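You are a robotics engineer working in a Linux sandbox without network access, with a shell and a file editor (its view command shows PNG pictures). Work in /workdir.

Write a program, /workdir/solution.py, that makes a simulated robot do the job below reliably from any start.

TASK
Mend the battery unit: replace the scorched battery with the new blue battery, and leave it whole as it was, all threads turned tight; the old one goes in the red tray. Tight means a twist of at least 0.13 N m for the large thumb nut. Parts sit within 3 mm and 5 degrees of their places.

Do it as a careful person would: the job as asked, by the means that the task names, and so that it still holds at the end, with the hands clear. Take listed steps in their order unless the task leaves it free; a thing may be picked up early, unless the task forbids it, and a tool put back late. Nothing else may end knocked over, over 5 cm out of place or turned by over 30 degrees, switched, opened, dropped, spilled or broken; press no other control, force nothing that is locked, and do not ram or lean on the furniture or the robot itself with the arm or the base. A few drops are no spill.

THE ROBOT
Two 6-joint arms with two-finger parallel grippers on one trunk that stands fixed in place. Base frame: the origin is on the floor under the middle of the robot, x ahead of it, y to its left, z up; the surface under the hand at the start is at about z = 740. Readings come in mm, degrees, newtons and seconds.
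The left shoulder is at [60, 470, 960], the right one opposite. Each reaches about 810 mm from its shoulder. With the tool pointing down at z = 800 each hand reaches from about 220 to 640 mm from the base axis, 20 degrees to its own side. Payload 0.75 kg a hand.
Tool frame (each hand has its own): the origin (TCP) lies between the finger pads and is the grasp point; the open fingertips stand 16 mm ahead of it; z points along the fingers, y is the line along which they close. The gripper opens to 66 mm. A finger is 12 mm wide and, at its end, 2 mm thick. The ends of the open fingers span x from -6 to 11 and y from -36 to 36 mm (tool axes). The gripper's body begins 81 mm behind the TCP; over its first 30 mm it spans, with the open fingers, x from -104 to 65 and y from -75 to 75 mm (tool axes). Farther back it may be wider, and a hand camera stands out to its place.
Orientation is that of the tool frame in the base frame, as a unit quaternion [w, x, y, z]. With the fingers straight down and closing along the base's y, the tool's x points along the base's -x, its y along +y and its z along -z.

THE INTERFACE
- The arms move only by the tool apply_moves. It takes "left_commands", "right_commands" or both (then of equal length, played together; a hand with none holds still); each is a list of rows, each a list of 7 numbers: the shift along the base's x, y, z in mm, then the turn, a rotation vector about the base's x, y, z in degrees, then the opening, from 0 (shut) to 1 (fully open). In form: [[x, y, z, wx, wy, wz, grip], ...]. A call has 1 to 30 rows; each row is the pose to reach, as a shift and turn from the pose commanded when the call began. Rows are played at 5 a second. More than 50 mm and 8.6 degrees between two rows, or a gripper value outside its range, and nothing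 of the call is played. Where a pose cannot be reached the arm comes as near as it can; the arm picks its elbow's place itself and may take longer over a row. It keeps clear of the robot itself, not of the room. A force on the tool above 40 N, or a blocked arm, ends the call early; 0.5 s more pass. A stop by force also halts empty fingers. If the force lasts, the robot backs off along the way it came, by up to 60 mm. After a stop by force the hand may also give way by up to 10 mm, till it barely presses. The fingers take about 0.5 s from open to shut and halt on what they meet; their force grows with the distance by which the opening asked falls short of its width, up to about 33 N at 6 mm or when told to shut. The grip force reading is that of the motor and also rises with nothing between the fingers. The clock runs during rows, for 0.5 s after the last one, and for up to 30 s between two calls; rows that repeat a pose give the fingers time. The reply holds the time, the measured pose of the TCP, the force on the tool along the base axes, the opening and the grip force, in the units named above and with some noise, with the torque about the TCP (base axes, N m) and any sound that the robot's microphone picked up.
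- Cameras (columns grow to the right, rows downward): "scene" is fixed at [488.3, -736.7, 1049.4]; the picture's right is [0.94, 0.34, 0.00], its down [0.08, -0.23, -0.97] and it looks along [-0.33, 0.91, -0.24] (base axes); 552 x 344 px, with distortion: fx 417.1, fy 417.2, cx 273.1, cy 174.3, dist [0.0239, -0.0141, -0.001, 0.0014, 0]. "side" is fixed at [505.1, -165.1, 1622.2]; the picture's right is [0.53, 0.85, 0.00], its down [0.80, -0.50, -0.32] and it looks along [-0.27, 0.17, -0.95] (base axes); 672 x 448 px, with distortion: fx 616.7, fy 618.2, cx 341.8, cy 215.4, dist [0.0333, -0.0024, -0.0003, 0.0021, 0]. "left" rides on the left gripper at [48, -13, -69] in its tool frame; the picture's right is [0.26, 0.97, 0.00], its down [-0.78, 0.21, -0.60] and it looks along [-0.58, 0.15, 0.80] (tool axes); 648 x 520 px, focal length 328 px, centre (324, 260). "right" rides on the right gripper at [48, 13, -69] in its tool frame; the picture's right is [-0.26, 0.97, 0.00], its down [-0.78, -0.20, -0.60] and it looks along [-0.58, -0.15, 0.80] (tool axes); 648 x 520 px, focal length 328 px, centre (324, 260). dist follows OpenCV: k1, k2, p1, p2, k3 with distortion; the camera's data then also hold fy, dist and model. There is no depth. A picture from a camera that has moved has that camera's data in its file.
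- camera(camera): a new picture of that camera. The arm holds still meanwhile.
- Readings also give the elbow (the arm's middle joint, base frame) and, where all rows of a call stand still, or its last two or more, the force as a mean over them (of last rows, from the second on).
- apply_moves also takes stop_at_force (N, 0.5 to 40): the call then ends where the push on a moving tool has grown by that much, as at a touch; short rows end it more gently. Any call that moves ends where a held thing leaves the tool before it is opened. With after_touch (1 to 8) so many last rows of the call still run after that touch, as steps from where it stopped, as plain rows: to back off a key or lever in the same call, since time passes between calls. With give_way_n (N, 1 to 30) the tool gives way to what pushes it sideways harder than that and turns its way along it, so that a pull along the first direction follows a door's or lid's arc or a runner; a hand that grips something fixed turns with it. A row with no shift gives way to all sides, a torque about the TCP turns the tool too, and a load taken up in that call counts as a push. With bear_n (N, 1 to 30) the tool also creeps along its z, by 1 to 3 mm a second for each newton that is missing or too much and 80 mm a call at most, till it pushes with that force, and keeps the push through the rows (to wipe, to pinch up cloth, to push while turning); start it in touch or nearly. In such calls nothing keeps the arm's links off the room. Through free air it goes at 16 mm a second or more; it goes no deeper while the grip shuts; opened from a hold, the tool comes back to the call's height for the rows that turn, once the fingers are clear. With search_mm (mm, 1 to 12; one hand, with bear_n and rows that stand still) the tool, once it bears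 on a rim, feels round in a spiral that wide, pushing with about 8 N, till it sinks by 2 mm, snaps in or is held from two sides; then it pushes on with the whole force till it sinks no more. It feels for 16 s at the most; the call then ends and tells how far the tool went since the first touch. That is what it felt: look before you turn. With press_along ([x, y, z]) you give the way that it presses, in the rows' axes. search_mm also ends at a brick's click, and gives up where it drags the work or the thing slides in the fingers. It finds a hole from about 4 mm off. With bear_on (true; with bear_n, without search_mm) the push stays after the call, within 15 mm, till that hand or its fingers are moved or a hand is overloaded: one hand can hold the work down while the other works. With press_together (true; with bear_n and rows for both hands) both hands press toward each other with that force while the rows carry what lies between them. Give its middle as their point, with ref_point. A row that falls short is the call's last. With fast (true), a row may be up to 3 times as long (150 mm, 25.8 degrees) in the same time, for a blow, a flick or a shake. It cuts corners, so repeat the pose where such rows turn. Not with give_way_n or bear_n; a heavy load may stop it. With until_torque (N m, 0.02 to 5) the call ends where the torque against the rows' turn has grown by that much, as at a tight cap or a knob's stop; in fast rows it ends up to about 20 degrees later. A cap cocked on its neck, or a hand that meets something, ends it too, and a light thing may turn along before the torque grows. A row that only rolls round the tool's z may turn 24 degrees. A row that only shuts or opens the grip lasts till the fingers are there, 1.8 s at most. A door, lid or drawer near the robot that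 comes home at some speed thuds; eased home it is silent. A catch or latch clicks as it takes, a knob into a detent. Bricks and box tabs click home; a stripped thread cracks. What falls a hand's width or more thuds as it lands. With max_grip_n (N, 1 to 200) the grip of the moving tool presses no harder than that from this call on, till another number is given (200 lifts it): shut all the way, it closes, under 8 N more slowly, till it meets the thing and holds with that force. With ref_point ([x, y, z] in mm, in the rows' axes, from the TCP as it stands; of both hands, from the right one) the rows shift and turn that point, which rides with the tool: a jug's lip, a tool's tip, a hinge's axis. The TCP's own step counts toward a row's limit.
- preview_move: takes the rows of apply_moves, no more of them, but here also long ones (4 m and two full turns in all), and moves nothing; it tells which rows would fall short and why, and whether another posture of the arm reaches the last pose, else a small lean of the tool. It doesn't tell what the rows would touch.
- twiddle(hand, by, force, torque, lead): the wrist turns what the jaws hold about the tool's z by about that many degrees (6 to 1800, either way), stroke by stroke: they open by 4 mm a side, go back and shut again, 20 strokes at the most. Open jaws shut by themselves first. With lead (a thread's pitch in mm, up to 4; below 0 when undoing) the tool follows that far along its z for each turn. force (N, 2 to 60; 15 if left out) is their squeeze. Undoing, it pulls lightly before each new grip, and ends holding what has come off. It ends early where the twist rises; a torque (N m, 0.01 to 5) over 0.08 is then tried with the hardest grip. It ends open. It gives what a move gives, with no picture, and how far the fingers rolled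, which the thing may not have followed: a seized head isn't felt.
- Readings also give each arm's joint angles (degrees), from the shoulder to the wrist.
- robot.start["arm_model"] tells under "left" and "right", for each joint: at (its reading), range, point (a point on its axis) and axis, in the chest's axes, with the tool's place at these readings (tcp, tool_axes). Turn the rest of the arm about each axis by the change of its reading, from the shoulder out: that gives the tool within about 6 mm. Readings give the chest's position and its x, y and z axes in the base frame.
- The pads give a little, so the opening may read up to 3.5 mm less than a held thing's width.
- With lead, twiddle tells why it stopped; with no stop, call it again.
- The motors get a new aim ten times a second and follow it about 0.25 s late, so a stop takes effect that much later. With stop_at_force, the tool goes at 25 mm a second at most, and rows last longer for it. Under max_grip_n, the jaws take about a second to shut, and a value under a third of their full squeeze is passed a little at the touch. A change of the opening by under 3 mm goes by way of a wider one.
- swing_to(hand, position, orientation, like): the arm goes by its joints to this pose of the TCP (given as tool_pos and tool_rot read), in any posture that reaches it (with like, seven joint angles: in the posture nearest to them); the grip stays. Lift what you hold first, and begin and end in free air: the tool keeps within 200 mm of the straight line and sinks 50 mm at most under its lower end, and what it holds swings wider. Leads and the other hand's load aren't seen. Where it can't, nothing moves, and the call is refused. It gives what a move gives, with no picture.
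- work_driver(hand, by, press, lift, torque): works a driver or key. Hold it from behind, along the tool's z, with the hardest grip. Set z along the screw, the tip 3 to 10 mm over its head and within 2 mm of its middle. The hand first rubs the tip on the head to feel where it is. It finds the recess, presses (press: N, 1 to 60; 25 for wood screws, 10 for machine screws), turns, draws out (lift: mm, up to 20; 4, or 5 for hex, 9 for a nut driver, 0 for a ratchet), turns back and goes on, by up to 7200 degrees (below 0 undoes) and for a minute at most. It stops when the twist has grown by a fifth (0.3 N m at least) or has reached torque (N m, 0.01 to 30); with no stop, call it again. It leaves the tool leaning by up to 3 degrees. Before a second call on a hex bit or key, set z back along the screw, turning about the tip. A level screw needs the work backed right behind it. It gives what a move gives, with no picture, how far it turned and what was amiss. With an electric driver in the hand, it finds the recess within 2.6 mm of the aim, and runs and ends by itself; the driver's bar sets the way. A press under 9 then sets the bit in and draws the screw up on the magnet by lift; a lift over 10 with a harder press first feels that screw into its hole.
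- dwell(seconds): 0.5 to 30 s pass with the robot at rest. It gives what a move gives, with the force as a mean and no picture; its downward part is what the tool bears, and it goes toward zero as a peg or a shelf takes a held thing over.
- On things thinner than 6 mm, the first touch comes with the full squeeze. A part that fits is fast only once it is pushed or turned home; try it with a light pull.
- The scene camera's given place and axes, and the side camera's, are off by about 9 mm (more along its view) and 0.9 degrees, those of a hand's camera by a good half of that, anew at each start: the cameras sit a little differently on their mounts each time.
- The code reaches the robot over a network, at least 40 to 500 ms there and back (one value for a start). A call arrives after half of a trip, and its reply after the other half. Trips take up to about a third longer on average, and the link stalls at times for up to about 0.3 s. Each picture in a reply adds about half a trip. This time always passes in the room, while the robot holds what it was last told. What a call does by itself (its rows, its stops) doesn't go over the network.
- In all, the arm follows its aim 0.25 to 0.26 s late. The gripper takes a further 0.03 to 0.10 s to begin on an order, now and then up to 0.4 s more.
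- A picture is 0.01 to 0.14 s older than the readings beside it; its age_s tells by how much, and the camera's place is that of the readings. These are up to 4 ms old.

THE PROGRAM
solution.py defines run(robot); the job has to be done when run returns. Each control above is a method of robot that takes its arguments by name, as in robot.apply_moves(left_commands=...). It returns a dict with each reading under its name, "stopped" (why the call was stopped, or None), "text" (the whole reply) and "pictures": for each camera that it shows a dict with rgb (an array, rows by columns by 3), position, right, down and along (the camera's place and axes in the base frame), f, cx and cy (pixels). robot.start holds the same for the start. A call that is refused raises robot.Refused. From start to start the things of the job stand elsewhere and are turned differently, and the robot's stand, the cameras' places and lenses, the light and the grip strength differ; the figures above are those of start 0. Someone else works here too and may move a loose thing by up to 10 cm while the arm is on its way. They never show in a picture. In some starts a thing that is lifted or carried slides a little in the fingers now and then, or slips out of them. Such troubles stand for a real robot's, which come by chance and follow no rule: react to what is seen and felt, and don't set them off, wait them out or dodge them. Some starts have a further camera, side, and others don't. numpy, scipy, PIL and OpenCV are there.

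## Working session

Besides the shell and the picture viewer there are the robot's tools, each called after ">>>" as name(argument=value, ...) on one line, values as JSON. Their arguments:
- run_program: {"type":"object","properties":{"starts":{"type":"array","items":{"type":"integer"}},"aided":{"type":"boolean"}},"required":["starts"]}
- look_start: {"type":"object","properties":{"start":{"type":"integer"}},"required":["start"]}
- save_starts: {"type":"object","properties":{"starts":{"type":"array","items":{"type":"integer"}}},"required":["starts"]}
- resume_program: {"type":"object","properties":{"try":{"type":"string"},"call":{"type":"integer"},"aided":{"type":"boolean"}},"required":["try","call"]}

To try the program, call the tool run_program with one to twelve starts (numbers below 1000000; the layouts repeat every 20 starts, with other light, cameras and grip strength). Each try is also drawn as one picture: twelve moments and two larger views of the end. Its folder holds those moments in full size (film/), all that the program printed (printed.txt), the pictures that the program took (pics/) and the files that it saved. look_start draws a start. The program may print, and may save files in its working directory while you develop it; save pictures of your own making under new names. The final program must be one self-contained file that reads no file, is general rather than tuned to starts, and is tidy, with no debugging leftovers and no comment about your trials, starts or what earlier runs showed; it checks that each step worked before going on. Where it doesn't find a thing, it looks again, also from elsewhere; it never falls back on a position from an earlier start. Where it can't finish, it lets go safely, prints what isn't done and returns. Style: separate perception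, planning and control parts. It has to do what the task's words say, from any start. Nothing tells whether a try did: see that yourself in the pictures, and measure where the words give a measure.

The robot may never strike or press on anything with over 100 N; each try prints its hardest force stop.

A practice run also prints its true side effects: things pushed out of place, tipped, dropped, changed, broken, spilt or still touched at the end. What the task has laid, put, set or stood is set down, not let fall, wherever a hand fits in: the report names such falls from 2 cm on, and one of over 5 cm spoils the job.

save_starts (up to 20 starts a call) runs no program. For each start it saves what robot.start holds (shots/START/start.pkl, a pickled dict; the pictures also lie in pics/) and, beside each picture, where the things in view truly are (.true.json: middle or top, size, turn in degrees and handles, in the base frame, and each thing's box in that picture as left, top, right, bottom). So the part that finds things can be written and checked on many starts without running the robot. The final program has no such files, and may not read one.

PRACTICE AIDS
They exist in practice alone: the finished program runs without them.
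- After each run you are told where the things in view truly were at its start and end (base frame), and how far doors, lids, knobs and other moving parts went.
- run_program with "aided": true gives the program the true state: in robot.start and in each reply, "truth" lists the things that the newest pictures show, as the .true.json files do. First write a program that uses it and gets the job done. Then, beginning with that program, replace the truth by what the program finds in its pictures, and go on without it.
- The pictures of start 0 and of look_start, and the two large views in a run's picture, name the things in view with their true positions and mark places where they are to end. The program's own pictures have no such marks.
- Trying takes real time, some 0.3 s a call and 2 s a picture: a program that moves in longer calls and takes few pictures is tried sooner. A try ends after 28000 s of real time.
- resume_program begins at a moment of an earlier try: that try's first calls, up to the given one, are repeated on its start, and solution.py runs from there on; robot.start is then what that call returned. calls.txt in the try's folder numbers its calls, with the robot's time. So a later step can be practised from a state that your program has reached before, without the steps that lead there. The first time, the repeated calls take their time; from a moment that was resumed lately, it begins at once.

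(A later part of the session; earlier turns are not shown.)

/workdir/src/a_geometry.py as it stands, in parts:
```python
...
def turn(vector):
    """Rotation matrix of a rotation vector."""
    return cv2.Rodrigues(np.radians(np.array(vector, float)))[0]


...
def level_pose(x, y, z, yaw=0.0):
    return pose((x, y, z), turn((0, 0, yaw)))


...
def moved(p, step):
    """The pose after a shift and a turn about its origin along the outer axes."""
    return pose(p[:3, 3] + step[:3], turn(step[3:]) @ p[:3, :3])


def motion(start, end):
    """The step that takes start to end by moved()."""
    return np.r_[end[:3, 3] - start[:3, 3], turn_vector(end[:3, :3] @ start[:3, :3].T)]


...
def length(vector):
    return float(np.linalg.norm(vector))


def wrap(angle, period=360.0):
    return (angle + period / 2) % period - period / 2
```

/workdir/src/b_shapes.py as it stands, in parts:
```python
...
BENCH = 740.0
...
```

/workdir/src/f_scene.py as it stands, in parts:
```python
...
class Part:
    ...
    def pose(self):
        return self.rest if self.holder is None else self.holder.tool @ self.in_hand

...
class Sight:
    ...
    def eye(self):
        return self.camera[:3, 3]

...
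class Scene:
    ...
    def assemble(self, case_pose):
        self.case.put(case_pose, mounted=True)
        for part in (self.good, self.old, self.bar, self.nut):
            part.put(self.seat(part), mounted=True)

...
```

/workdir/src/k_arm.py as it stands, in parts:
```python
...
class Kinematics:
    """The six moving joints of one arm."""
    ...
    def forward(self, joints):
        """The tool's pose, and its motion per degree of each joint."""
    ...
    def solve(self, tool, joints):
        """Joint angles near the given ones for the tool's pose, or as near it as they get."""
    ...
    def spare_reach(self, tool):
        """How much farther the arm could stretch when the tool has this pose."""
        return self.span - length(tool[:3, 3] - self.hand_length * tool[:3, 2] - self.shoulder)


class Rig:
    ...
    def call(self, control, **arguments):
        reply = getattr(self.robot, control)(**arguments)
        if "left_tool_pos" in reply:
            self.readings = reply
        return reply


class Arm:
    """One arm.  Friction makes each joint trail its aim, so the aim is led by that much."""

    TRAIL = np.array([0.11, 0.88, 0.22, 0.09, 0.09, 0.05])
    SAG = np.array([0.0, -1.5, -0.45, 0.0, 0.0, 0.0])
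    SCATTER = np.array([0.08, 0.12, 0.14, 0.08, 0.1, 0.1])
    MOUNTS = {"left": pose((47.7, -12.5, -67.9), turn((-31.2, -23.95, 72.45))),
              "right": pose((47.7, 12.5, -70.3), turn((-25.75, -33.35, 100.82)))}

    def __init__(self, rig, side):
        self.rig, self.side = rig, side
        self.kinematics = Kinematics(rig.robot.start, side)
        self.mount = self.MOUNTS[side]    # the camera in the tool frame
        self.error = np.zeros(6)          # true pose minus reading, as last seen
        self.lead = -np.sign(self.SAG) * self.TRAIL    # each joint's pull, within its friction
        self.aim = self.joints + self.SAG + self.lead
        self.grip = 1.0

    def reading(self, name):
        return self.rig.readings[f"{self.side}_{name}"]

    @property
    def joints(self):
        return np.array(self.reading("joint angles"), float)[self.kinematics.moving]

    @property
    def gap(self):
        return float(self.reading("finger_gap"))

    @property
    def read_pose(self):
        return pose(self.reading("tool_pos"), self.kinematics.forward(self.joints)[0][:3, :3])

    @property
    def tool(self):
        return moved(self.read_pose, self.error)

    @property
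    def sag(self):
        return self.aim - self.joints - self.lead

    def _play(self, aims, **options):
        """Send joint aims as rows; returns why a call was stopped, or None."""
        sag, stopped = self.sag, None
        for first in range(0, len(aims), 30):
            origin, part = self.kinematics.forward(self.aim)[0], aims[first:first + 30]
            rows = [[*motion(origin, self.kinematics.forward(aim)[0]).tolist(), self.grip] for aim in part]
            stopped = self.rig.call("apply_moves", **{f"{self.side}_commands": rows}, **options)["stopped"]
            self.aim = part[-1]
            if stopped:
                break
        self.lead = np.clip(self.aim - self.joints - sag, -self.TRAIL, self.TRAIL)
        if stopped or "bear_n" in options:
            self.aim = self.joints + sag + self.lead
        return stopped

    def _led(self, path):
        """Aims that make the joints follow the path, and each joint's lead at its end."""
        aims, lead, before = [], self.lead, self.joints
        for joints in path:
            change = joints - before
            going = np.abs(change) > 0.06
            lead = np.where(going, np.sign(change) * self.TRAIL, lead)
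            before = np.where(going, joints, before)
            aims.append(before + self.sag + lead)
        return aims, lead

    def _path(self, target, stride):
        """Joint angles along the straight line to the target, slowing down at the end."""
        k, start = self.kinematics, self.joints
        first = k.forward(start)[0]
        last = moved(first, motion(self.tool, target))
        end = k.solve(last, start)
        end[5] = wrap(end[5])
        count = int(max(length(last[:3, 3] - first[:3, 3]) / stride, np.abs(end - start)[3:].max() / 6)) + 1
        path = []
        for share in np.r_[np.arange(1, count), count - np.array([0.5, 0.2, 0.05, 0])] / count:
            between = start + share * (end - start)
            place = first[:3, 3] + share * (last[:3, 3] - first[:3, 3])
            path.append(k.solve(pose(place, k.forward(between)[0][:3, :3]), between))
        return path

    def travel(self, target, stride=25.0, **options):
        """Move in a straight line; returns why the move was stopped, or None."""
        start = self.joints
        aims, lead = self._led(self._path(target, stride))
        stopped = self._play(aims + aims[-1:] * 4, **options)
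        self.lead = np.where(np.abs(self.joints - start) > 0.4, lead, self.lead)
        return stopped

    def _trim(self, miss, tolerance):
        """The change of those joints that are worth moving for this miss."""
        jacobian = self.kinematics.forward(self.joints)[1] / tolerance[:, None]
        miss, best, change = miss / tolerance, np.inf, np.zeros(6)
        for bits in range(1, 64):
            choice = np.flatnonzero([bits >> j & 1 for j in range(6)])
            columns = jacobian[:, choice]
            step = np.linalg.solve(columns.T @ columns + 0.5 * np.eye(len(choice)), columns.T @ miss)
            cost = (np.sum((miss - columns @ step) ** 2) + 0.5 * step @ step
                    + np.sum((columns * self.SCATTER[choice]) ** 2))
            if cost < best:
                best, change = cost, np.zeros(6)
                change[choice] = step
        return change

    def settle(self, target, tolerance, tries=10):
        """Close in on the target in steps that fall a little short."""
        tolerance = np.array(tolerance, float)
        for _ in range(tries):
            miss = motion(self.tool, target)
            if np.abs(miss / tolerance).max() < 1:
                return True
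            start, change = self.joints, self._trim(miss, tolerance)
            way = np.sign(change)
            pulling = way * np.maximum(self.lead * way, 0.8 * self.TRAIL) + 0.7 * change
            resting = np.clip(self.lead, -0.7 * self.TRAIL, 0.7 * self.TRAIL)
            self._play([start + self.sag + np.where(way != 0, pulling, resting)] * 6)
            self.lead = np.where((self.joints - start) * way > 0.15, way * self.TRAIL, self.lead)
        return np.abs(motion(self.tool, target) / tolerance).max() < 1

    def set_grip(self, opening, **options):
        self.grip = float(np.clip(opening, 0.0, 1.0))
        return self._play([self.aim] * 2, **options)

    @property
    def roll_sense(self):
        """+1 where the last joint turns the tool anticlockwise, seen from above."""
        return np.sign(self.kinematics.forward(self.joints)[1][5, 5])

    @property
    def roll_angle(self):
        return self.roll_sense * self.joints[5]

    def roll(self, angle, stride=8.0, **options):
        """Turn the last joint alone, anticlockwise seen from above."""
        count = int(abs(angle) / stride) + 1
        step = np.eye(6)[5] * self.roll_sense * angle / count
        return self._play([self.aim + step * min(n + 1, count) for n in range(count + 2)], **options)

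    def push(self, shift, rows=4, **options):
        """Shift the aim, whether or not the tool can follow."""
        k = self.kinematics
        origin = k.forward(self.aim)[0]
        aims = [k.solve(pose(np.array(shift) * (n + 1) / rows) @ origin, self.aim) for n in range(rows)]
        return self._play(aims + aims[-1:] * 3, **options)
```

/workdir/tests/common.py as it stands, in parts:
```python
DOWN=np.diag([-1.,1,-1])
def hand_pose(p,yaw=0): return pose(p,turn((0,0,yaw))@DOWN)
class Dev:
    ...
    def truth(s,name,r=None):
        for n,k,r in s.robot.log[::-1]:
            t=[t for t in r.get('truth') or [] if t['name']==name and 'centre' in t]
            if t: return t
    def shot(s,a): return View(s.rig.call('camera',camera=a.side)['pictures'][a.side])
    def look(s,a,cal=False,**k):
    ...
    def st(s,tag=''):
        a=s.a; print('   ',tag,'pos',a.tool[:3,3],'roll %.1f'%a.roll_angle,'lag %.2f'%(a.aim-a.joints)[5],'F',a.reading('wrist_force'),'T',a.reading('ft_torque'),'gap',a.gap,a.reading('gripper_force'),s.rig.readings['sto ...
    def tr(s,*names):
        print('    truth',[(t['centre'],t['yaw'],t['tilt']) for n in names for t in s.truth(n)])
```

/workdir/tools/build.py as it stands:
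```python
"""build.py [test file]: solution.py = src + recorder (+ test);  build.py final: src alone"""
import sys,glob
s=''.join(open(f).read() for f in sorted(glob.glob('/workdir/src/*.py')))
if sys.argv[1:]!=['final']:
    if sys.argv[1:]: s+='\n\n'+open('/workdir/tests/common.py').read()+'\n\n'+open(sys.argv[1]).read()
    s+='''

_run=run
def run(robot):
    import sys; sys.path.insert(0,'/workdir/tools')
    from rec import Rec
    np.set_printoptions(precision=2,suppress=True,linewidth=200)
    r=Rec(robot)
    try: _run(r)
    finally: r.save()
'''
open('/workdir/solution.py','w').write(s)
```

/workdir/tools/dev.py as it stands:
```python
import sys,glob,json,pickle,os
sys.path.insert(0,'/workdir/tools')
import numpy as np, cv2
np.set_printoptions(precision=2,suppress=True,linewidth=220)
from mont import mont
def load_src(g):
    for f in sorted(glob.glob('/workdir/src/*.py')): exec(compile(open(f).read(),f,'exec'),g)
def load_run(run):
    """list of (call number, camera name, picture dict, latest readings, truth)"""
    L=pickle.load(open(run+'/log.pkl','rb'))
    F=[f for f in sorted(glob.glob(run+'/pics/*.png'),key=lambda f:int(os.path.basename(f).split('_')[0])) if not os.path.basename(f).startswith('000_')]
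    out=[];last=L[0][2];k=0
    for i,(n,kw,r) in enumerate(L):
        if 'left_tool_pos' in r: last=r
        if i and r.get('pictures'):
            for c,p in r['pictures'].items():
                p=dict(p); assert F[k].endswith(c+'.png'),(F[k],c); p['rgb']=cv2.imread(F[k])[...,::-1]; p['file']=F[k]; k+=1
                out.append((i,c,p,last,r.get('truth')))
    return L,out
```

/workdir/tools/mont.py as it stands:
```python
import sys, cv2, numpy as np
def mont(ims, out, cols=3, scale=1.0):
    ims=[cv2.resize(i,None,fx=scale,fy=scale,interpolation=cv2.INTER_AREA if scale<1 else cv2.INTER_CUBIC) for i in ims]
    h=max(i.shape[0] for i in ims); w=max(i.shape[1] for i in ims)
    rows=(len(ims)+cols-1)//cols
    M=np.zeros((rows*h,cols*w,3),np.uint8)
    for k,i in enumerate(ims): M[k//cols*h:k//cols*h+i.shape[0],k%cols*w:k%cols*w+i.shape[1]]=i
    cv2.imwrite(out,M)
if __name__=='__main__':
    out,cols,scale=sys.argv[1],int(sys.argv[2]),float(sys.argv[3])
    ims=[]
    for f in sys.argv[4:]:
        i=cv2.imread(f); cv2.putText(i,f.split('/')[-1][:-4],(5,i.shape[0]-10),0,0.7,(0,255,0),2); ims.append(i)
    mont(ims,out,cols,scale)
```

```bash
cd /workdir; cat > tools/truecmd.py <<'E'
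from dev import *
load_src(globals())
run,h=sys.argv[1:3]
L=pickle.load(open(run+'/log.pkl','rb')); S=L[0][2]; k=Kinematics(S,h)
J=lambda r:np.array(r[h+'_joint angles'])[k.moving]
q0=J(S); P=k.forward(q0+[0,-.62,-.23,0,0,0])[0]; P[:3,:3]=np.diag([-1.,1,-1])
for i,(n,kw,r) in enumerate(L):
    if h+'_tool_pos' not in r or not i: continue
    rows=0
    if n=='apply_moves' and h+'_commands' in kw: P=moved(P,np.array(kw[h+'_commands'][-1][:6])); rows=len(kw[h+'_commands'])
    q=J(r)
    if int(sys.argv[3])<=i<int(sys.argv[4]): print(i,rows,r['time_s'],'cmd',P[:3,3],'z axis',np.degrees(P[:2,2]),'lead',k.solve(P,q)-q,'q',q,'pos',r[h+'_tool_pos'])
E
python3 tools/truecmd.py runs/011_start0 left 36 100; cat runs/011_start0/calls.txt | sed -n '40,52p' | cut -c1-200
```

```text
36 16 67.8 cmd [416.9    6.66 811.6 ] z axis [ 0.55 -1.73] lead [-0.11 -0.95 -0.2   0.36  0.01  0.6 ] q [ 52.3  58.4  44.3   0.3  76.7 160.1] pos [414.8, 9.8, 800.7]
37 2 69.2 cmd [416.9    6.66 811.6 ] z axis [ 0.55 -1.73] lead [-0.11 -0.95 -0.2   0.46 -0.29  0.2 ] q [ 52.3  58.4  44.3   0.2  77.  160.5] pos [414.6, 10.5, 800.9]
38 19 73.7 cmd [416.91   6.64 811.6 ] z axis [ 0.44 -1.78] lead [ 0.06 -1.12  0.45  0.15 -0.84  0.15] q [  52.1   58.6   43.6    0.6   77.6 -160. ] pos [415.0, 10.0, 802.4]
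40 2 76.0 cmd [416.91   6.64 811.6 ] z axis [ 0.44 -1.78] lead [ 0.06 -1.12  0.55  0.25 -0.84  0.15] q [  52.1   58.6   43.5    0.5   77.6 -160. ] pos [415.9, 9.8, 803.2]
41 19 80.6 cmd [416.9    6.66 811.6 ] z axis [ 0.55 -1.73] lead [-0.01 -1.45  1.    0.16 -1.39  0.5 ] q [ 52.2  58.9  43.1   0.5  78.1 159.7] pos [415.1, 9.8, 802.5]
42 2 81.7 cmd [416.9    6.66 811.6 ] z axis [ 0.55 -1.73] lead [-0.01 -1.45  1.    0.16 -0.99  0.1 ] q [ 52.2  58.9  43.1   0.5  77.7 160.1] pos [415.8, 8.9, 802.4]
43 19 86.2 cmd [416.91   6.64 811.6 ] z axis [ 0.44 -1.78] lead [ 0.06 -1.52  1.55  0.05 -1.54 -0.05] q [  52.1   59.    42.5    0.7   78.3 -159.9] pos [415.9, 8.8, 804.1]
45 6 88.6 cmd [415.56   8.43 810.86] z axis [-0.   -1.25] lead [ 0.04 -1.42  1.08  0.17 -0.99  0.26] q [  52.1   59.    42.9    0.6   78.4 -160.2] pos [414.5, 11.1, 801.4]
46 6 90.5 cmd [415.52   8.48 813.02] z axis [ 0.04 -1.31] lead [ 0.04 -1.67  0.95  0.17 -0.88  0.41] q [  52.1   59.    43.1    0.6   78.4 -160.2] pos [414.2, 11.6, 801.0]
47 6 92.5 cmd [415.68   8.27 814.52] z axis [ 0.13 -1.42] lead [ 0.04 -1.85  1.02  0.17 -0.9   0.26] q [  52.1   59.    43.1    0.6   78.4 -159.9] pos [414.2, 11.7, 800.9]
48 6 94.4 cmd [415.97   7.89 816.46] z axis [ 0.24 -1.57] lead [ 0.04 -2.04  1.02  0.17 -0.9   0.24] q [  52.1   59.    43.1    0.6   78.4 -159.9] pos [414.1, 11.8, 801.1]
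49 6 96.3 cmd [416.26   7.52 818.37] z axis [ 0.36 -1.72] lead [ 0.04 -2.13  0.92  0.17 -1.    0.24] q [  52.1   58.9   43.2    0.6   78.5 -159.9] pos [413.8, 12.0, 801.1]
50 6 98.2 cmd [416.61   7.07 819.91] z axis [ 0.5  -1.91] lead [ 0.04 -2.31  0.88  0.17 -1.12  0.24] q [  52.1   58.9   43.3    0.6   78.5 -159.9] pos [413.5, 12.0, 801.1]
51 6 100.2 cmd [416.97   6.61 821.46] z axis [ 0.65 -2.1 ] lead [ 0.04 -2.2   0.35  0.27 -0.55  0.24] q [  52.1   58.6   43.9    0.5   77.8 -159.9] pos [413.7, 12.0, 800.8]
52 6 102.1 cmd [417.13   6.55 823.37] z axis [ 0.75 -2.18] lead [ 0.04 -2.42  0.42  0.25 -0.52  0.24] q [  52.1   58.6   43.9    0.5   77.8 -159.9] pos [413.7, 12.0, 801.3]
53 6 104.1 cmd [417.6    5.96 825.1 ] z axis [ 0.92 -2.4 ] lead [ 0.04 -2.49  1.32  0.25 -1.52  0.24] q [  52.1   58.5   43.     0.5   78.7 -159.9] pos [414.7, 11.0, 806.2]
54 6 106.0 cmd [415.29   8.93 807.65] z axis [-0.06 -1.14] lead [-0.16 -0.74  0.65  0.35 -1.01  0.14] q [  52.3   58.5   43.6    0.4   78.1 -159.8] pos [413.7, 10.5, 803.4]
55 2 108.2 cmd [415.29   8.93 807.65] z axis [-0.06 -1.14] lead [ 0.54 -0.84  0.65  0.25 -1.01  0.24] q [  51.6   58.6   43.6    0.5   78.1 -159.9] pos [418.0, 14.7, 803.0]
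56 18 112.5 cmd [415.28   8.95 807.65] z axis [ 0.05 -1.08] lead [ 0.47 -0.57 -0.1   0.46 -1.16  0.39] q [ 51.7  58.3  44.4   0.2  78.2 159.9] pos [416.5, 17.9, 800.9]
57 2 113.8 cmd [415.28   8.95 807.65] z axis [ 0.05 -1.08] lead [-0.03 -0.57 -0.2   0.46 -0.26  0.29] q [ 52.2  58.3  44.5   0.2  77.3 160. ] pos [414.2, 12.3, 800.5]
58 19 118.4 cmd [415.29   8.93 807.65] z axis [-0.06 -1.14] lead [ 3.44 -1.14  1.35  1.15 -1.51 -1.06] q [  48.7   58.9   42.9   -0.4   78.6 -158.7] pos [443.6, 35.0, 803.3]
60 6 120.7 cmd [393.48  -5.83 808.04] z axis [-1.01 -1.39] lead [ 5.63 -0.74  0.69  1.85 -0.62 -0.46] q [  48.8   58.5   43.5   -0.2   78.1 -157.8] pos [442.3, 34.5, 803.3]
61 6 122.6 cmd [372.06 -19.47 808.42] z axis [-1.73 -1.63] lead [-0.01 -0.91  0.75  0.38 -1.49 -0.35] q [  56.7   58.6   43.5    2.    79.1 -156.9] pos [370.2, -15.6, 802.9]
62 6 124.6 cmd [404.99   1.12 808.33] z axis [-0.46 -1.46] lead [-0.75 -1.01  0.05 -0.05 -0.78 -0.13] q [  54.    58.7   44.2    1.3   77.9 -156.5] pos [395.4, 0.5, 798.5]
63 6 126.5 cmd [419.63   7.02 823.13] z axis [ 0.93 -2.46] lead [-2.09 -2.39  0.12 -0.51 -0.97  0.23] q [  54.    58.6   44.2    1.3   77.9 -156.4] pos [395.9, 0.9, 799.1]
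64 6 128.4 cmd [432.2   15.03 826.48] z axis [ 1.69 -2.58] lead [-2.98 -2.62  0.32 -0.97 -1.41  0.06] q [  53.6   58.5   44.     1.3   78.1 -155.8] pos [399.6, 2.9, 801.2]
65 6 130.4 cmd [442.4   21.3  826.72] z axis [ 2.26 -2.45] lead [-2.78 -2.25 -0.24 -0.96 -1.28 -0.06] q [  52.4   58.4   44.     0.8   78.  -155.5] pos [410.7, 10.1, 802.4]
66 6 132.3 cmd [444.89  22.19 827.89] z axis [ 2.54 -2.49] lead [-0.26 -2.25 -0.05  0.06 -1.18  0.32] q [  49.7   58.4   43.6   -0.4   77.9 -155.9] pos [436.3, 28.0, 804.7]
67 6 134.2 cmd [427.11   8.95 827.48] z axis [ 1.69 -2.79] lead [ 0.04 -2.15  0.61  0.42 -0.94  0.34] q [  51.3   58.3   43.     0.    77.9 -155.7] pos [424.7, 14.8, 808.2]
68 6 136.2 cmd [419.94   6.27 824.55] z axis [ 1.13 -2.56] lead [ 0.27 -2.05  0.67  0.18 -0.86  0.3 ] q [  51.7   58.2   43.5    0.5   77.8 -155.5] pos [419.0, 11.6, 806.6]
69 6 138.1 cmd [416.87   5.84 822.6 ] z axis [ 0.93 -2.28] lead [ 0.14 -2.05  1.04  0.15 -1.09  0.28] q [  52.1   58.2   43.5    0.5   78.  -155.5] pos [415.7, 10.6, 806.7]
70 2 140.7 cmd [416.87   5.84 822.6 ] z axis [ 0.93 -2.28] lead [ 0.14 -2.05  1.24  0.15 -1.19  0.28] q [  52.1   58.2   43.3    0.5   78.1 -155.5] pos [416.2, 10.1, 808.1]
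71 18 145.0 cmd [416.86   5.87 822.6 ] z axis [ 1.05 -2.21] lead [-0.03 -1.88  0.58  0.25 -0.64  0.44] q [ 52.3  58.   44.    0.3  77.5 159.9] pos [414.5, 9.6, 806.4]
72 2 146.4 cmd [416.86   5.87 822.6 ] z axis [ 1.05 -2.21] lead [-0.03 -1.88  0.58  0.25 -0.64  0.24] q [ 52.3  58.   44.    0.3  77.5 160.1] pos [414.5, 9.6, 806.6]
73 19 150.9 cmd [416.87   5.85 822.6 ] z axis [ 0.94 -2.27] lead [-0.16 -1.15  0.73  0.24 -1.29 -0.11] q [  52.4   57.3   43.8    0.4   78.2 -159.7] pos [414.0, 8.7, 814.7]
75 6 153.2 cmd [416.99   7.65 813.37] z axis [ 0.89 -1.48] lead [-0.13 -1.05  0.83 -0.01 -1.05  0.3 ] q [  52.4   58.1   43.7    0.2   77.7 -160.1] pos [414.5, 8.9, 807.1]
76 6 155.2 cmd [416.72   9.57 810.51] z axis [ 0.77 -0.88] lead [-0.13 -0.97  0.83  0.1  -0.77  0.25] q [  52.4   58.3   43.7   -0.2   77.7 -159.8] pos [415.2, 10.3, 805.0]
77 2 157.9 cmd [416.72   9.57 810.51] z axis [ 0.77 -0.88] lead [-0.03 -0.97  0.83  0.1  -0.87  0.35] q [  52.3   58.3   43.7   -0.2   77.8 -159.9] pos [415.3, 11.0, 804.3]
78 18 162.3 cmd [416.71   9.6  810.51] z axis [ 0.88 -0.82] lead [ 0.   -0.99  0.08  0.32 -0.62  0.2 ] q [ 52.3  58.3  44.5  -0.5  77.5 160.2] pos [414.4, 13.7, 800.5]
79 2 163.6 cmd [416.71   9.6  810.51] z axis [ 0.88 -0.82] lead [-0.1  -0.99  0.08  0.22 -0.62  0.2 ] q [ 52.4  58.3  44.5  -0.4  77.5 160.2] pos [413.6, 12.7, 800.4]
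80 19 168.1 cmd [416.72   9.57 810.51] z axis [ 0.77 -0.87] lead [-0.13 -1.17  1.13  0.2  -1.57  0.15] q [  52.4   58.5   43.4   -0.3   78.5 -160. ] pos [413.9, 11.6, 804.3]
82 6 170.5 cmd [417.63   9.03 808.75] z axis [ 0.57 -1.3 ] lead [-0.11 -1.06  1.17  0.25 -1.72  0.19] q [  52.2   58.6   43.3    0.1   78.3 -160.2] pos [414.7, 11.3, 803.8]
83 6 172.4 cmd [418.45   8.97 807.52] z axis [ 0.84 -1.22] lead [-0.08 -1.1   1.1  -0.03 -1.21  0.21] q [  52.2   58.8   43.3    0.1   77.6 -160.2] pos [416.0, 9.6, 802.2]
84 6 174.4 cmd [418.13  10.04 810.16] z axis [ 0.79 -0.96] lead [-0.08 -1.37  1.1   0.05 -1.12  0.21] q [  52.2   58.8   43.3   -0.1   78.  -160.2] pos [415.7, 11.6, 802.0]
85 2 177.1 cmd [418.13  10.04 810.16] z axis [ 0.79 -0.96] lead [-0.08 -1.37  0.7   0.15 -0.72  0.21] q [  52.2   58.8   43.7   -0.2   77.6 -160.2] pos [415.8, 12.2, 800.0]
86 19 181.6 cmd [418.12  10.06 810.16] z axis [ 0.89 -0.9 ] lead [-0.05 -1.39  0.45  0.26 -0.76  0.26] q [ 52.2  58.8  44.   -0.4  77.6 160. ] pos [415.9, 13.8, 798.7]
87 2 183.0 cmd [418.12  10.06 810.16] z axis [ 0.89 -0.9 ] lead [-0.65 -1.39  0.55  0.06 -1.06  0.26] q [ 52.8  58.8  43.9  -0.2  77.9 160. ] pos [410.3, 9.9, 799.1]
88 19 187.5 cmd [418.13  10.04 810.16] z axis [ 0.79 -0.96] lead [ 0.02 -1.27  1.3   0.05 -1.42  0.01] q [  52.1   58.7   43.1   -0.1   78.3 -159.8] pos [416.6, 12.3, 803.4]
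90 6 189.8 cmd [417.29   8.79 811.53] z axis [ 0.47 -1.38] lead [-0.01 -1.37  0.94  0.27 -1.09  0.02] q [  52.1   58.7   43.4    0.2   78.  -159.8] pos [415.8, 11.6, 802.0]
91 2 192.6 cmd [417.29   8.79 811.53] z axis [ 0.47 -1.38] lead [-0.01 -1.37  0.24  0.27 -0.59  0.02] q [  52.1   58.7   44.1    0.2   77.5 -159.8] pos [415.0, 12.6, 798.9]
92 18 196.9 cmd [417.28   8.81 811.53] z axis [ 0.58 -1.32] lead [-0.08 -1.29 -0.51  0.28 -0.14  0.17] q [ 52.2  58.6  44.9   0.1  77.  159.9] pos [413.6, 14.3, 795.2]
93 2 198.2 cmd [417.28   8.81 811.53] z axis [ 0.58 -1.32] lead [-0.28 -1.29 -0.11  0.18 -0.44  0.17] q [ 52.4  58.6  44.5   0.2  77.3 159.9] pos [412.1, 12.1, 797.3]
94 18 202.6 cmd [417.29   8.79 811.53] z axis [ 0.47 -1.38] lead [ 0.09 -1.27  0.54  0.07 -0.89  0.03] q [  52.    58.6   43.8    0.4   77.8 -159.9] pos [415.5, 12.5, 801.1]
96 6 205.0 cmd [417.38   7.47 812.92] z axis [ 0.43 -1.82] lead [-0.04 -1.36  1.27  0.39 -1.54  0.04] q [  52.1   58.6   43.     0.4   78.3 -159.9] pos [416.3, 11.1, 805.0]
97 6 206.9 cmd [416.72   7.69 810.15] z axis [ 0.18 -1.68] lead [-0.04 -1.16  1.2   0.4  -1.32  0.04] q [  52.1   58.7   43.     0.5   78.1 -159.9] pos [415.8, 9.8, 804.8]
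98 6 208.8 cmd [416.85   9.02 807.97] z axis [ 0.18 -1.26] lead [-0.04 -0.95  1.    0.13 -0.8   0.04] q [  52.1   58.7   43.2    0.5   77.7 -159.9] pos [416.4, 9.2, 803.8]
99 6 210.8 cmd [416.01  10.59 807.76] z axis [ 0.09 -1.  ] lead [-0.04 -1.21  1.56  0.04 -0.83  0.04] q [  52.1   58.7   43.2    0.5   77.7 -159.9] pos [415.9, 9.6, 803.2]
40 76.0 s apply_moves
41 80.6 s apply_moves
42 81.7 s apply_moves
43 86.2 s apply_moves
44 86.4 s camera
45 88.6 s apply_moves
46 90.5 s apply_moves
47 92.5 s apply_moves
48 94.4 s apply_moves
49 96.3 s apply_moves
50 98.2 s apply_moves
51 100.2 s apply_moves
52 102.1 s apply_moves
```

View /workdir/runs/011_start0/film.png

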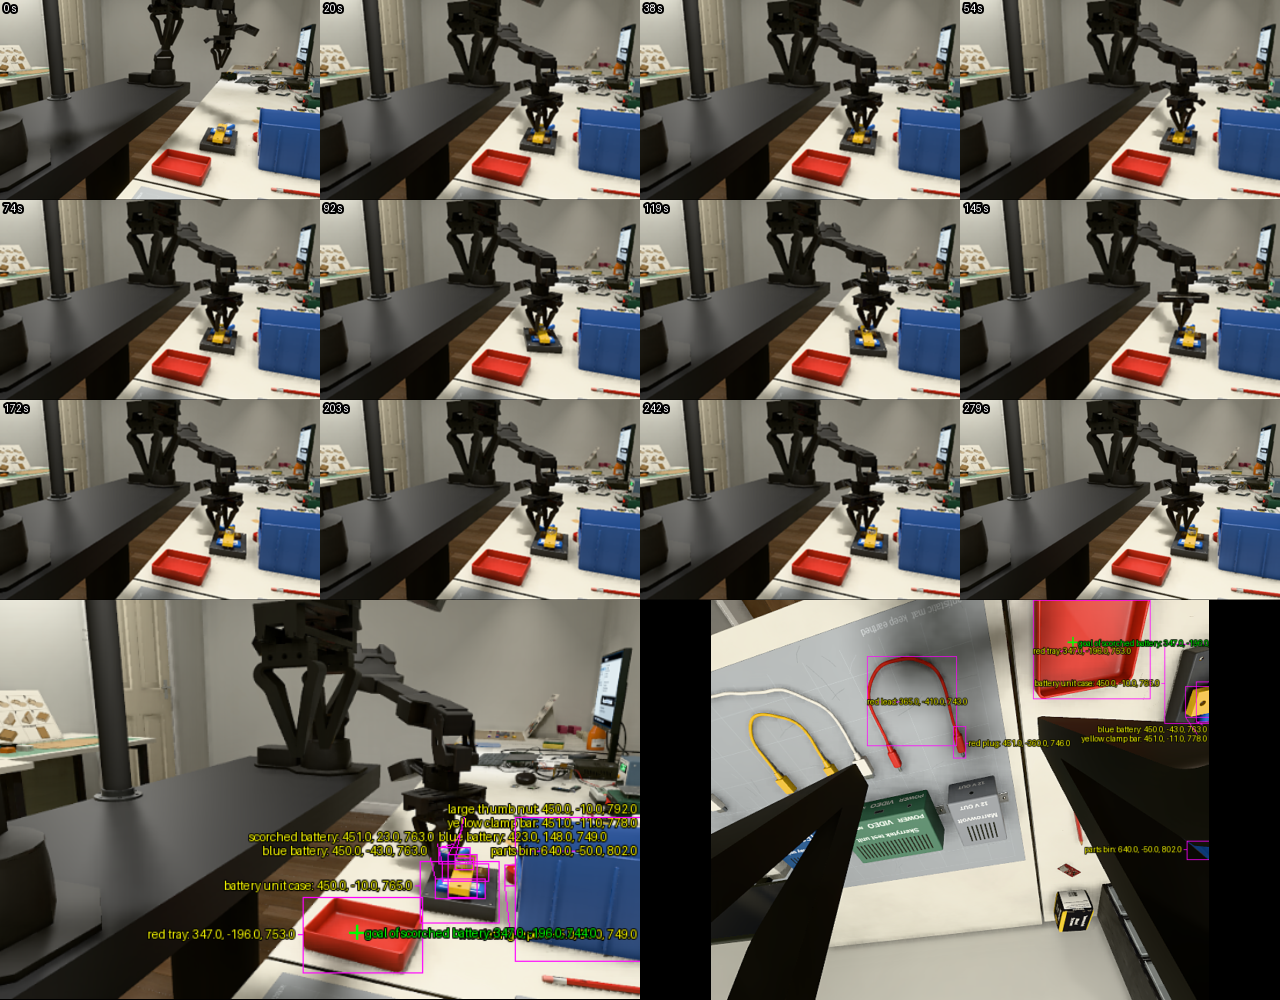

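```bash
cd /workdir; python3 - <<'E'
s=open('src/k_arm.py').read()
i=s.index('class Arm:')
s=s[:i]+'''class Arm:
    """One arm.  Each joint sags and trails its aim by its friction, so the aim is led by that much."""

    TRAIL = np.array([0.11, 0.88, 0.22, 0.09, 0.09, 0.05])
    SAG = np.array([0.0, -1.5, -0.45, 0.0, 0.0, 0.0])
    SCATTER = np.array([0.08, 0.12, 0.14, 0.08, 0.1, 0.1])
    MOUNTS = {"left": pose((47.7, -12.5, -67.9), turn((-31.2, -23.95, 72.45))),
              "right": pose((47.7, 12.5, -70.3), turn((-25.75, -33.35, 100.82)))}

    def __init__(self, rig, side):
        self.rig, self.side = rig, side
        self.kinematics = Kinematics(rig.robot.start, side)
        self.mount = self.MOUNTS[side]    # the camera in the tool frame
        self.error = np.zeros(6)          # true pose minus reading, as last seen
        self.sag = self.SAG.copy()
        self.lead = -np.sign(self.SAG) * self.TRAIL
        self.aim = self.joints + self.sag + self.lead
        self.grip = 1.0

    def reading(self, name):
        return self.rig.readings[f"{self.side}_{name}"]

    @property
    def joints(self):
        return np.array(self.reading("joint angles"), float)[self.kinematics.moving]

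    @property
    def gap(self):
        return float(self.reading("finger_gap"))

    @property
    def read_pose(self):
        return pose(self.reading("tool_pos"), self.kinematics.forward(self.joints)[0][:3, :3])

    @property
    def tool(self):
        return moved(self.read_pose, self.error)

    @property
    def roll_sense(self):
        """+1 where the last joint turns the tool anticlockwise, seen from above."""
        return np.sign(self.kinematics.forward(self.joints)[1][5, 5])

    @property
    def roll_angle(self):
        return self.roll_sense * self.joints[5]

    def _play(self, aims, **options):
        """Send joint aims as rows; returns why a call was stopped, or None."""
        slack, stopped = self.aim - self.joints - self.lead, None
        for first in range(0, len(aims), 30):
            origin, part = self.kinematics.forward(self.aim)[0], aims[first:first + 30]
            rows = [[*motion(origin, self.kinematics.forward(aim)[0]).tolist(), self.grip] for aim in part]
            stopped = self.rig.call("apply_moves", **{f"{self.side}_commands": rows}, **options)["stopped"]
            self.aim = self.joints if stopped else part[-1]
            if stopped:
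                break
        self.lead = np.clip(self.aim - self.joints - slack, -self.TRAIL, self.TRAIL)
        return stopped

    def _led(self, path):
        """Aims that make the joints follow the path, and each joint's lead at its end."""
        aims, lead, before = [], self.lead, self.joints
        for joints in path:
            change = joints - before
            going = np.abs(change) > 0.06
            lead = np.where(going, np.sign(change) * self.TRAIL, lead)
            before = np.where(going, joints, before)
            aims.append(before + self.sag + lead)
        return aims, lead

    def _path(self, target, stride):
        """Joint angles along the straight line to the target, slowing down at the end."""
        k, start = self.kinematics, self.joints
        first = k.forward(start)[0]
        last = moved(first, motion(self.tool, target))
        end = k.solve(last, start)
        end[5] = wrap(end[5])
        count = int(max(length(last[:3, 3] - first[:3, 3]) / stride, np.abs(end - start)[3:].max() / 6)) + 1
        path = []
        for share in np.r_[np.arange(1, count), count - np.array([0.5, 0.15, 0])] / count:
            between = start + share * (end - start)
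            place = first[:3, 3] + share * (last[:3, 3] - first[:3, 3])
            path.append(k.solve(pose(place, k.forward(between)[0][:3, :3]), between))
        return path

    def travel(self, target, stride=25.0, wait=3, touching=False, **options):
        """Move in a straight line; returns why the move was stopped, or None."""
        start = self.joints
        aims, lead = self._led(self._path(target, stride))
        stopped = self._play(aims + aims[-1:] * wait, **options)
        self.lead = np.where(np.abs(self.joints - start) > 0.4, lead, self.lead)
        if wait >= 3 and not touching and not stopped:
            self.sag += 0.35 * np.clip(self.aim - self.joints - self.lead - self.sag, -1, 1)
        return stopped

    def _trim(self, miss, tolerance):
        """The change of those joints that are worth moving for this miss."""
        jacobian = self.kinematics.forward(self.joints)[1] / tolerance[:, None]
        miss, best, change = miss / tolerance, np.inf, np.zeros(6)
        for bits in range(1, 64):
            choice = np.flatnonzero([bits >> j & 1 for j in range(6)])
            columns = jacobian[:, choice]
            step = np.linalg.solve(columns.T @ columns + 0.5 * np.eye(len(choice)), columns.T @ miss)
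            cost = (np.sum((miss - columns @ step) ** 2) + 0.5 * step @ step
                    + np.sum((columns * self.SCATTER[choice]) ** 2))
            if cost < best:
                best, change = cost, np.zeros(6)
                change[choice] = step
        return change

    def settle(self, target, tolerance, tries=8):
        """Close in on the target in steps that fall a little short."""
        tolerance = np.array(tolerance, float)
        for _ in range(tries):
            miss = motion(self.tool, target)
            if np.abs(miss / tolerance).max() < 1:
                return True
            start, change = self.joints, self._trim(miss, tolerance)
            way = np.sign(change)
            pulling = way * np.maximum(self.lead * way, 0.8 * self.TRAIL) + 0.7 * change
            resting = np.clip(self.lead, -0.7 * self.TRAIL, 0.7 * self.TRAIL)
            self._play([self.aim - self.lead + np.where(way != 0, pulling, resting)] * 5)
            self.lead = np.where((self.joints - start) * way > 0.15, way * self.TRAIL, self.lead)
        return np.abs(motion(self.tool, target) / tolerance).max() < 1

    def set_grip(self, opening, **options):
        self.grip = float(np.clip(opening, 0.0, 1.0))
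        return self._play([self.aim], **options)

    def roll(self, angle, stride=22.0, wait=1, **options):
        """Turn the last joint alone, anticlockwise seen from above."""
        count = int(abs(angle) / stride) + 1
        step = np.eye(6)[5] * self.roll_sense * angle / count
        return self._play([self.aim + step * min(n + 1, count) for n in range(count + wait)], **options)

    def push(self, shift, rows=3, **options):
        """Shift the aim, whether or not the tool can follow."""
        k = self.kinematics
        origin = k.forward(self.aim)[0]
        aims = [k.solve(pose(np.array(shift) * (n + 1) / rows) @ origin, self.aim) for n in range(rows)]
        return self._play(aims + aims[-1:] * 2, **options)
'''
open('src/k_arm.py','w').write(s)
E
cat > tests/t4.py <<'E'
def run(robot):
    d=Dev(robot); sc=d.scene
    c=d.truth('battery unit case')[0]['centre']; sc.assemble(level_pose(c[0],c[1],BENCH))
    n=sc.nut.pose[:3,3]
    h=max(d.A,key=lambda h:d.A[h].kinematics.spare_reach(pose(n,DOWN))); a=d.a=d.A[h]; o=d.A['left' if h=='right' else 'right']
    o.travel(hand_pose((330,330*(1 if h=='right' else -1),1000)))
    a.travel(hand_pose(n+(-20,0,110))); d.look(a,True,leeway=(10,10,10,4,4,4),reaches=(24,16,12,8,6,4,3,2))
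    a.grip=44/66; a.travel(hand_pose(n+(0,0,25))); d.look(a)
    def where():
        d.shot(a); d.tr('large thumb nut','battery unit case')
    for force,press in {0:((8,8),(15,8),(25,8),(200,12)),1:((15,2),(25,2),(200,20))}[int(c[0]!=415)]:
        a.travel(hand_pose(n+(0,0,10-press)),5,touching=True); d.st('down')
        a.set_grip(0,max_grip_n=force); d.st(f'shut {force}')
        for k in range(8): a.roll(-2 if k<4 else -6,wait=2); d.st()
        where()
        a.set_grip(44/66); d.st('open'); a.travel(hand_pose(n+(0,0,25))); d.look(a); n=sc.nut.pose[:3,3]
    a.travel(hand_pose(n+(0,0,10-12)),5,touching=True); d.st('down')
    a.set_grip(0,max_grip_n=200); d.st('shut')
    for k in range(12): a.roll(2 if k<4 else 8,wait=2); d.st()
    where()
E
python3 tools/build.py tests/t4.py
```

```text
(no output)
```

>>> run_program(starts=[0,5], aided=true)

```text
start 0: the program ran to its end; ended at 121 s after 76 calls; force stops 1, the hardest at 40 N; side effects: bu bar is still touched; bu nut is still touched; picture: runs/012_start0/film.png
truly, at the start (base frame, mm): blue battery middle [415.0, 44.0, 763.0], turned -90.0 degrees; blue battery middle [423.0, 148.0, 749.0], turned -24.0 degrees; yellow clamp bar middle [415.0, 10.0, 778.0], turned -90.0 degrees; large thumb nut middle [415.0, 10.0, 789.0], turned -90.0 degrees; scorched battery middle [415.0, -24.0, 763.0], turned -90.0 degrees; red tray top [347.0, -196.0, 744.0], turned -94.0 degrees; battery unit case middle [415.0, 10.0, 765.0], turned -90.0 degrees; insulating tape middle [545.0, 90.0, 749.0], turned -90.0 degrees; small screw middle [599.0, 179.0, 756.0], turned 70.0 degrees; small screw middle [611.0, 222.0, 756.0], turned -24.0 degrees; steel parts dish middle [620.0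, 200.0, 761.0], turned -90.0 degrees; small screw middle [631.0, 190.0, 756.0], turned 23.0 degrees; red tray middle [347.0, -196.0, 753.0], turned -94.0 degrees; tester's TEST key middle [574.0, 357.0, 764.0], slid to -0.0 (shut 0.0, open 2.0); cell tester's contact clip middle [565.0, 383.0, 770.0], turned to -0.0 degrees (shut 0.0, open 100.0); cell tester middle [595.0, 380.0, 754.0], turned -96.0 degrees
truly, at the end (base frame, mm): blue battery middle [416.0, 44.0, 763.0], turned -90.0 degrees; blue battery middle [423.0, 148.0, 749.0], turned -24.0 degrees; yellow clamp bar middle [416.0, 9.0, 778.0], turned -90.0 degrees; large thumb nut middle [416.0, 10.0, 789.0], turned -131.0 degrees; scorched battery middle [416.0, -24.0, 763.0], turned -90.0 degrees; red tray top [347.0, -196.0, 744.0], turned -94.0 degrees; battery unit case middle [416.0, 10.0, 765.0], turned -90.0 degrees; insulating tape middle [545.0, 90.0, 749.0], turned -90.0 degrees; red tray middle [347.0, -196.0, 753.0], turned -94.0 degrees; parts bin middle [640.0, -50.0, 802.0], turned -90.0 degrees; small screw middle [599.0, 179.0, 756.0], turned 70.0 degrees; red lead middle [365.0, -410.0, 743.0]; steel parts dish middle [620.0, 200.0, 761.0], turned -90.0 degrees; small screw middle [631.0, 190.0, 756.0], turned 23.0 degrees; small screw middle [611.0, 222.0, 756.0], turned -24.0 degrees; red plug middle [451.0, -360.0, 746.0], turned -90.0 degrees
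truly, parts that move: tester's TEST key slides from 0 (shut) to 2 (open) mm: -0 at the start, -0 to -0 on the way, -0 at the end; cell tester's contact clip turns from 0 (shut) to 100 (open) degrees: -0 at the start, -0 to -0 on the way, -0 at the end
] roll 42.2 lag -1.57 F [-2.9, 2.4, 15.7] T [0.62, 0.3, 0.25] gap 22.2 32.8  
     pos [417.26   7.89 799.1 ] roll 36.3 lag -1.67 F [-1.1, 1.3, 16.8] T [0.36, 0.16, 0.24] gap 22.2 32.9  
     pos [417.16   7.59 799.  ] roll 30.2 lag -1.57 F [-12.8, 15.2, 16.6] T [0.01, -0.08, 0.26] gap 22.2 33.2  
     pos [417.06   7.39 799.1 ] roll 24.2 lag -1.57 F [-12.4, 14.5, 14.8] T [-0.03, -0.07, 0.25] gap 22.2 33.0  
    truth [([415.0, 10.0, 789.0], -177.0, 0), ([415.0, 10.0, 765.0], -90.0, 0)]
    open pos [415.96   6.19 799.8 ] roll 24.2 lag -1.57 F [5.0, -6.7, 1.4] T [0.04, 0.17, 0.04] gap 44.3 0.1  
look 0.85 331 err [-1.04 -0.81 -1.17  0.05 -0.68 -2.77] tool-case [-0.4   1.82 72.03] case [415.75   8.77] -0.0
    down pos [416.76   8.69 798.93] roll 55.0 lag -0.15 F [-8.5, 10.3, 17.6] T [0.58, 0.24, 0.01] gap 45.4 3.4  
    shut pos [417.76   8.49 799.33] roll 55.2 lag 0.00 F [3.0, -2.3, -0.8] T [-0.3, -0.1, -0.01] gap 29.1 0.1 stopped in row 1 (left hand): the force on the tool passed its limit at 40 N (the readings are from after the stop); the commanded pose is now the measured one 
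     pos [417.26   9.29 799.33] roll 55.8 lag 1.40 F [-2.4, 2.8, 1.0] T [-0.36, -0.13, -0.18] gap 22.8 33.3  
     pos [416.86   9.39 799.43] roll 58.2 lag 1.00 F [-9.5, 12.3, 0.4] T [-0.34, -0.14, -0.17] gap 22.8 33.2  
     pos [417.16   9.39 799.23] roll 59.9 lag 1.30 F [10.8, -13.9, 2.4] T [0.27, 0.26, -0.2] gap 22.8 32.8  
     pos [416.86   9.59 799.13] roll 62.9 lag 0.30 F [-2.2, 3.6, -1.1] T [-0.43, -0.16, 0.01] gap 22.8 32.9  
     pos [415.86   9.69 799.43] roll 71.1 lag 0.10 F [11.7, -15.7, 3.2] T [0.25, 0.24, 0.0] gap 22.2 32.7  
     pos [417.16  10.59 799.33] roll 79.1 lag 0.10 F [7.0, -9.3, 2.0] T [0.18, 0.13, 0.02] gap 21.5 33.3  
     pos [416.36  10.29 799.53] roll 86.9 lag 0.30 F [-4.2, 5.7, -0.6] T [0.01, 0.09, -0.09] gap 21.3 33.2  
     pos [416.26  10.49 799.53] roll 95.0 lag 0.20 F [-9.1, 11.9, -1.5] T [-0.11, -0.07, -0.1] gap 21.3 33.3  
     pos [416.16  10.49 799.63] roll 102.7 lag 0.50 F [-14.2, 18.6, 0.6] T [-0.44, -0.26, -0.07] gap 21.3 32.8  
     pos [416.06  10.59 799.63] roll 111.0 lag 0.20 F [-1.8, 2.3, 2.0] T [-0.33, 0.05, -0.07] gap 21.3 32.7  
     pos [415.66  10.79 799.53] roll 118.9 lag 0.30 F [-14.7, 18.4, -0.6] T [-0.15, -0.15, -0.1] gap 21.3 33.4  
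     pos [415.56  10.89 799.53] roll 126.9 lag 0.30 F [-5.2, 6.0, 0.5] T [-0.27, 0.13, -0.06] gap 21.3 32.9  
    truth [([416.0, 10.0, 789.0], -131.0, 0), ([416.0, 10.0, 765.0], -90.0, 0)]

start 5: the program ran to its end; ended at 101 s after 62 calls; force stops 1, the hardest at 40 N; side effects: bu bar is still touched; bu nut is still touched; picture: runs/012_start5/film.png
truly, at the start (base frame, mm): blue battery middle [315.0, 44.0, 763.0], turned -90.0 degrees; blue battery middle [306.0, 151.0, 749.0], turned 166.0 degrees; yellow clamp bar middle [315.0, 10.0, 778.0], turned -90.0 degrees; large thumb nut middle [315.0, 10.0, 789.0], turned -90.0 degrees; scorched battery middle [315.0, -24.0, 763.0], turned -90.0 degrees; red tray top [301.0, -187.0, 744.0], turned -92.0 degrees; red tray middle [301.0, -187.0, 753.0], turned -92.0 degrees; small screw middle [499.0, 179.0, 756.0], turned 70.0 degrees; insulating tape middle [445.0, 90.0, 749.0], turned -90.0 degrees; small screw middle [511.0, 222.0, 756.0], turned -24.0 degrees; steel parts dish middle [520.0, 200.0, 761.0], turned -90.0 degrees; battery unit case middle [315.0, 10.0, 765.0], turned -90.0 degrees; small screw middle [531.0, 190.0, 756.0], turned 23.0 degrees; tester's TEST key middle [474.0, 357.0, 764.0], slid to -0.0 (shut 0.0, open 2.0); cell tester's contact clip middle [465.0, 383.0, 770.0], turned to -0.0 degrees (shut 0.0, open 100.0); parts bin middle [540.0, -50.0, 802.0], turned -90.0 degrees
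truly, at the end (base frame, mm): blue battery middle [316.0, 43.0, 763.0], turned -90.0 degrees; blue battery middle [306.0, 151.0, 749.0], turned 166.0 degrees; yellow clamp bar middle [316.0, 9.0, 778.0], turned -90.0 degrees; large thumb nut middle [316.0, 9.0, 789.0], turned -112.0 degrees; scorched battery middle [316.0, -25.0, 763.0], turned -90.0 degrees; red tray top [301.0, -187.0, 744.0], turned -92.0 degrees; battery unit case middle [316.0, 9.0, 765.0], turned -90.0 degrees; insulating tape middle [445.0, 90.0, 749.0], turned -90.0 degrees; red tray middle [301.0, -187.0, 753.0], turned -92.0 degrees; parts bin middle [540.0, -50.0, 802.0], turned -90.0 degrees; red plug middle [351.0, -360.0, 746.0], turned -90.0 degrees; steel parts dish middle [520.0, 200.0, 761.0], turned -90.0 degrees; red lead middle [265.0, -410.0, 743.0]; used adapter board middle [595.0, -35.0, 748.0], turned -104.0 degrees; red plug middle [351.0, -460.0, 746.0], turned -90.0 degrees; pencil middle [535.0, -195.0, 744.0], turned 8.0 degrees
truly, parts that move: tester's TEST key slides from 0 (shut) to 2 (open) mm: -0 at the start, -0 to -0 on the way, -0 at the end; cell tester's contact clip turns from 0 (shut) to 100 (open) degrees: -0 at the start, -0 to -0 on the way, -0 at the end
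, 0.13] gap 22.2 33.1  
     pos [317.77   8.42 800.12] roll 54.5 lag -0.10 F [0.1, -1.6, -0.6] T [0.31, -0.13, 0.02] gap 22.2 33.0  
     pos [317.77   8.32 800.12] roll 48.2 lag 0.20 F [-3.2, 5.1, -0.1] T [0.06, -0.25, 0.02] gap 22.2 32.3  
     pos [317.67   8.22 800.12] roll 42.2 lag 0.20 F [1.6, -2.1, -0.2] T [0.15, 0.04, -0.01] gap 22.2 32.9  
     pos [317.67   8.12 800.12] roll 36.6 lag -0.20 F [-3.8, 6.0, -0.4] T [-0.3, 0.0, 0.13] gap 22.2 32.7  
     pos [317.47   8.02 800.12] roll 30.2 lag 0.20 F [-4.3, 6.1, -0.2] T [-0.09, -0.34, 0.08] gap 22.2 32.4  
    truth [([315.0, 9.0, 789.0], -179.0, 0), ([315.0, 9.0, 765.0], -90.0, 0)]
    open pos [316.07   6.62 800.22] roll 30.0 lag 0.40 F [1.1, -4.0, 0.9] T [0.17, 0.24, 0.03] gap 44.5 0.1  
look 0.92 322 err [ 1.07 -2.98 -0.16  2.13 -3.11 -4.02] tool-case [ 2.61 -3.29 82.74] case [317.16   8.8 ] 0.9
    down pos [318.17   6.02 799.74] roll 61.8 lag 0.08 F [-7.6, 12.8, 11.3] T [0.07, 0.03, 0.05] gap 44.9 2.4  
    shut pos [319.37   8.72 800.04] roll 61.7 lag 0.18 F [-6.3, 12.3, 11.7] T [0.05, -0.1, -0.03] gap 22.6 32.6  
     pos [319.47   8.82 799.94] roll 62.8 lag 1.08 F [-5.5, 10.8, 13.2] T [0.23, 0.12, -0.17] gap 22.6 32.2  
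     pos [319.77   8.82 799.84] roll 64.7 lag 1.18 F [-2.5, 6.4, 14.4] T [0.46, 0.13, -0.25] gap 22.6 33.5  
     pos [319.87   8.92 799.64] roll 67.1 lag 0.78 F [-4.1, 8.1, 14.7] T [0.25, 0.03, -0.13] gap 22.6 32.7  
     pos [320.27   8.52 799.74] roll 69.1 lag 0.78 F [-4.1, 10.1, 14.1] T [0.18, -0.1, -0.2] gap 22.6 32.9  
     pos [320.07   9.02 799.64] roll 77.2 lag 0.68 F [-9.1, 16.3, 13.6] T [-0.17, 0.03, -0.06] gap 22.6 33.0  
     pos [320.17   9.52 799.44] roll 85.3 lag 0.58 F [-1.7, 5.6, 16.7] T [0.54, 0.26, -0.18] gap 22.6 32.7  
     pos [319.97   9.82 799.44] roll 93.1 lag 0.78 F [-5.9, 12.2, 15.9] T [-0.05, 0.24, -0.15] gap 22.6 32.8  
     pos [319.47  10.32 799.44] roll 101.3 lag 0.58 F [-5.7, 11.9, 15.2] T [0.01, 0.23, -0.16] gap 22.6 33.0  
     pos [319.17  10.62 799.44] roll 109.0 lag 0.88 F [-7.8, 16.4, 17.2] T [0.05, 0.03, -0.26] gap 22.6 33.0  
     pos [318.97  10.82 799.64] roll 117.1 lag 0.78 F [-10.2, 19.6, 14.9] T [-0.13, -0.06, -0.23] gap 22.6 33.0  
     pos [318.57  10.92 799.64] roll 125.0 lag 0.88 F [-12.5, 22.2, 15.7] T [-0.22, 0.09, -0.19] gap 22.6 33.3  
     pos [318.07  10.92 799.44] roll 133.2 lag 0.68 F [-5.9, 13.0, 17.5] T [0.15, 0.16, -0.3] gap 22.6 32.7  
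    truth [([316.0, 9.0, 789.0], -112.0, 0), ([316.0, 9.0, 765.0], -90.0, 0)]
```

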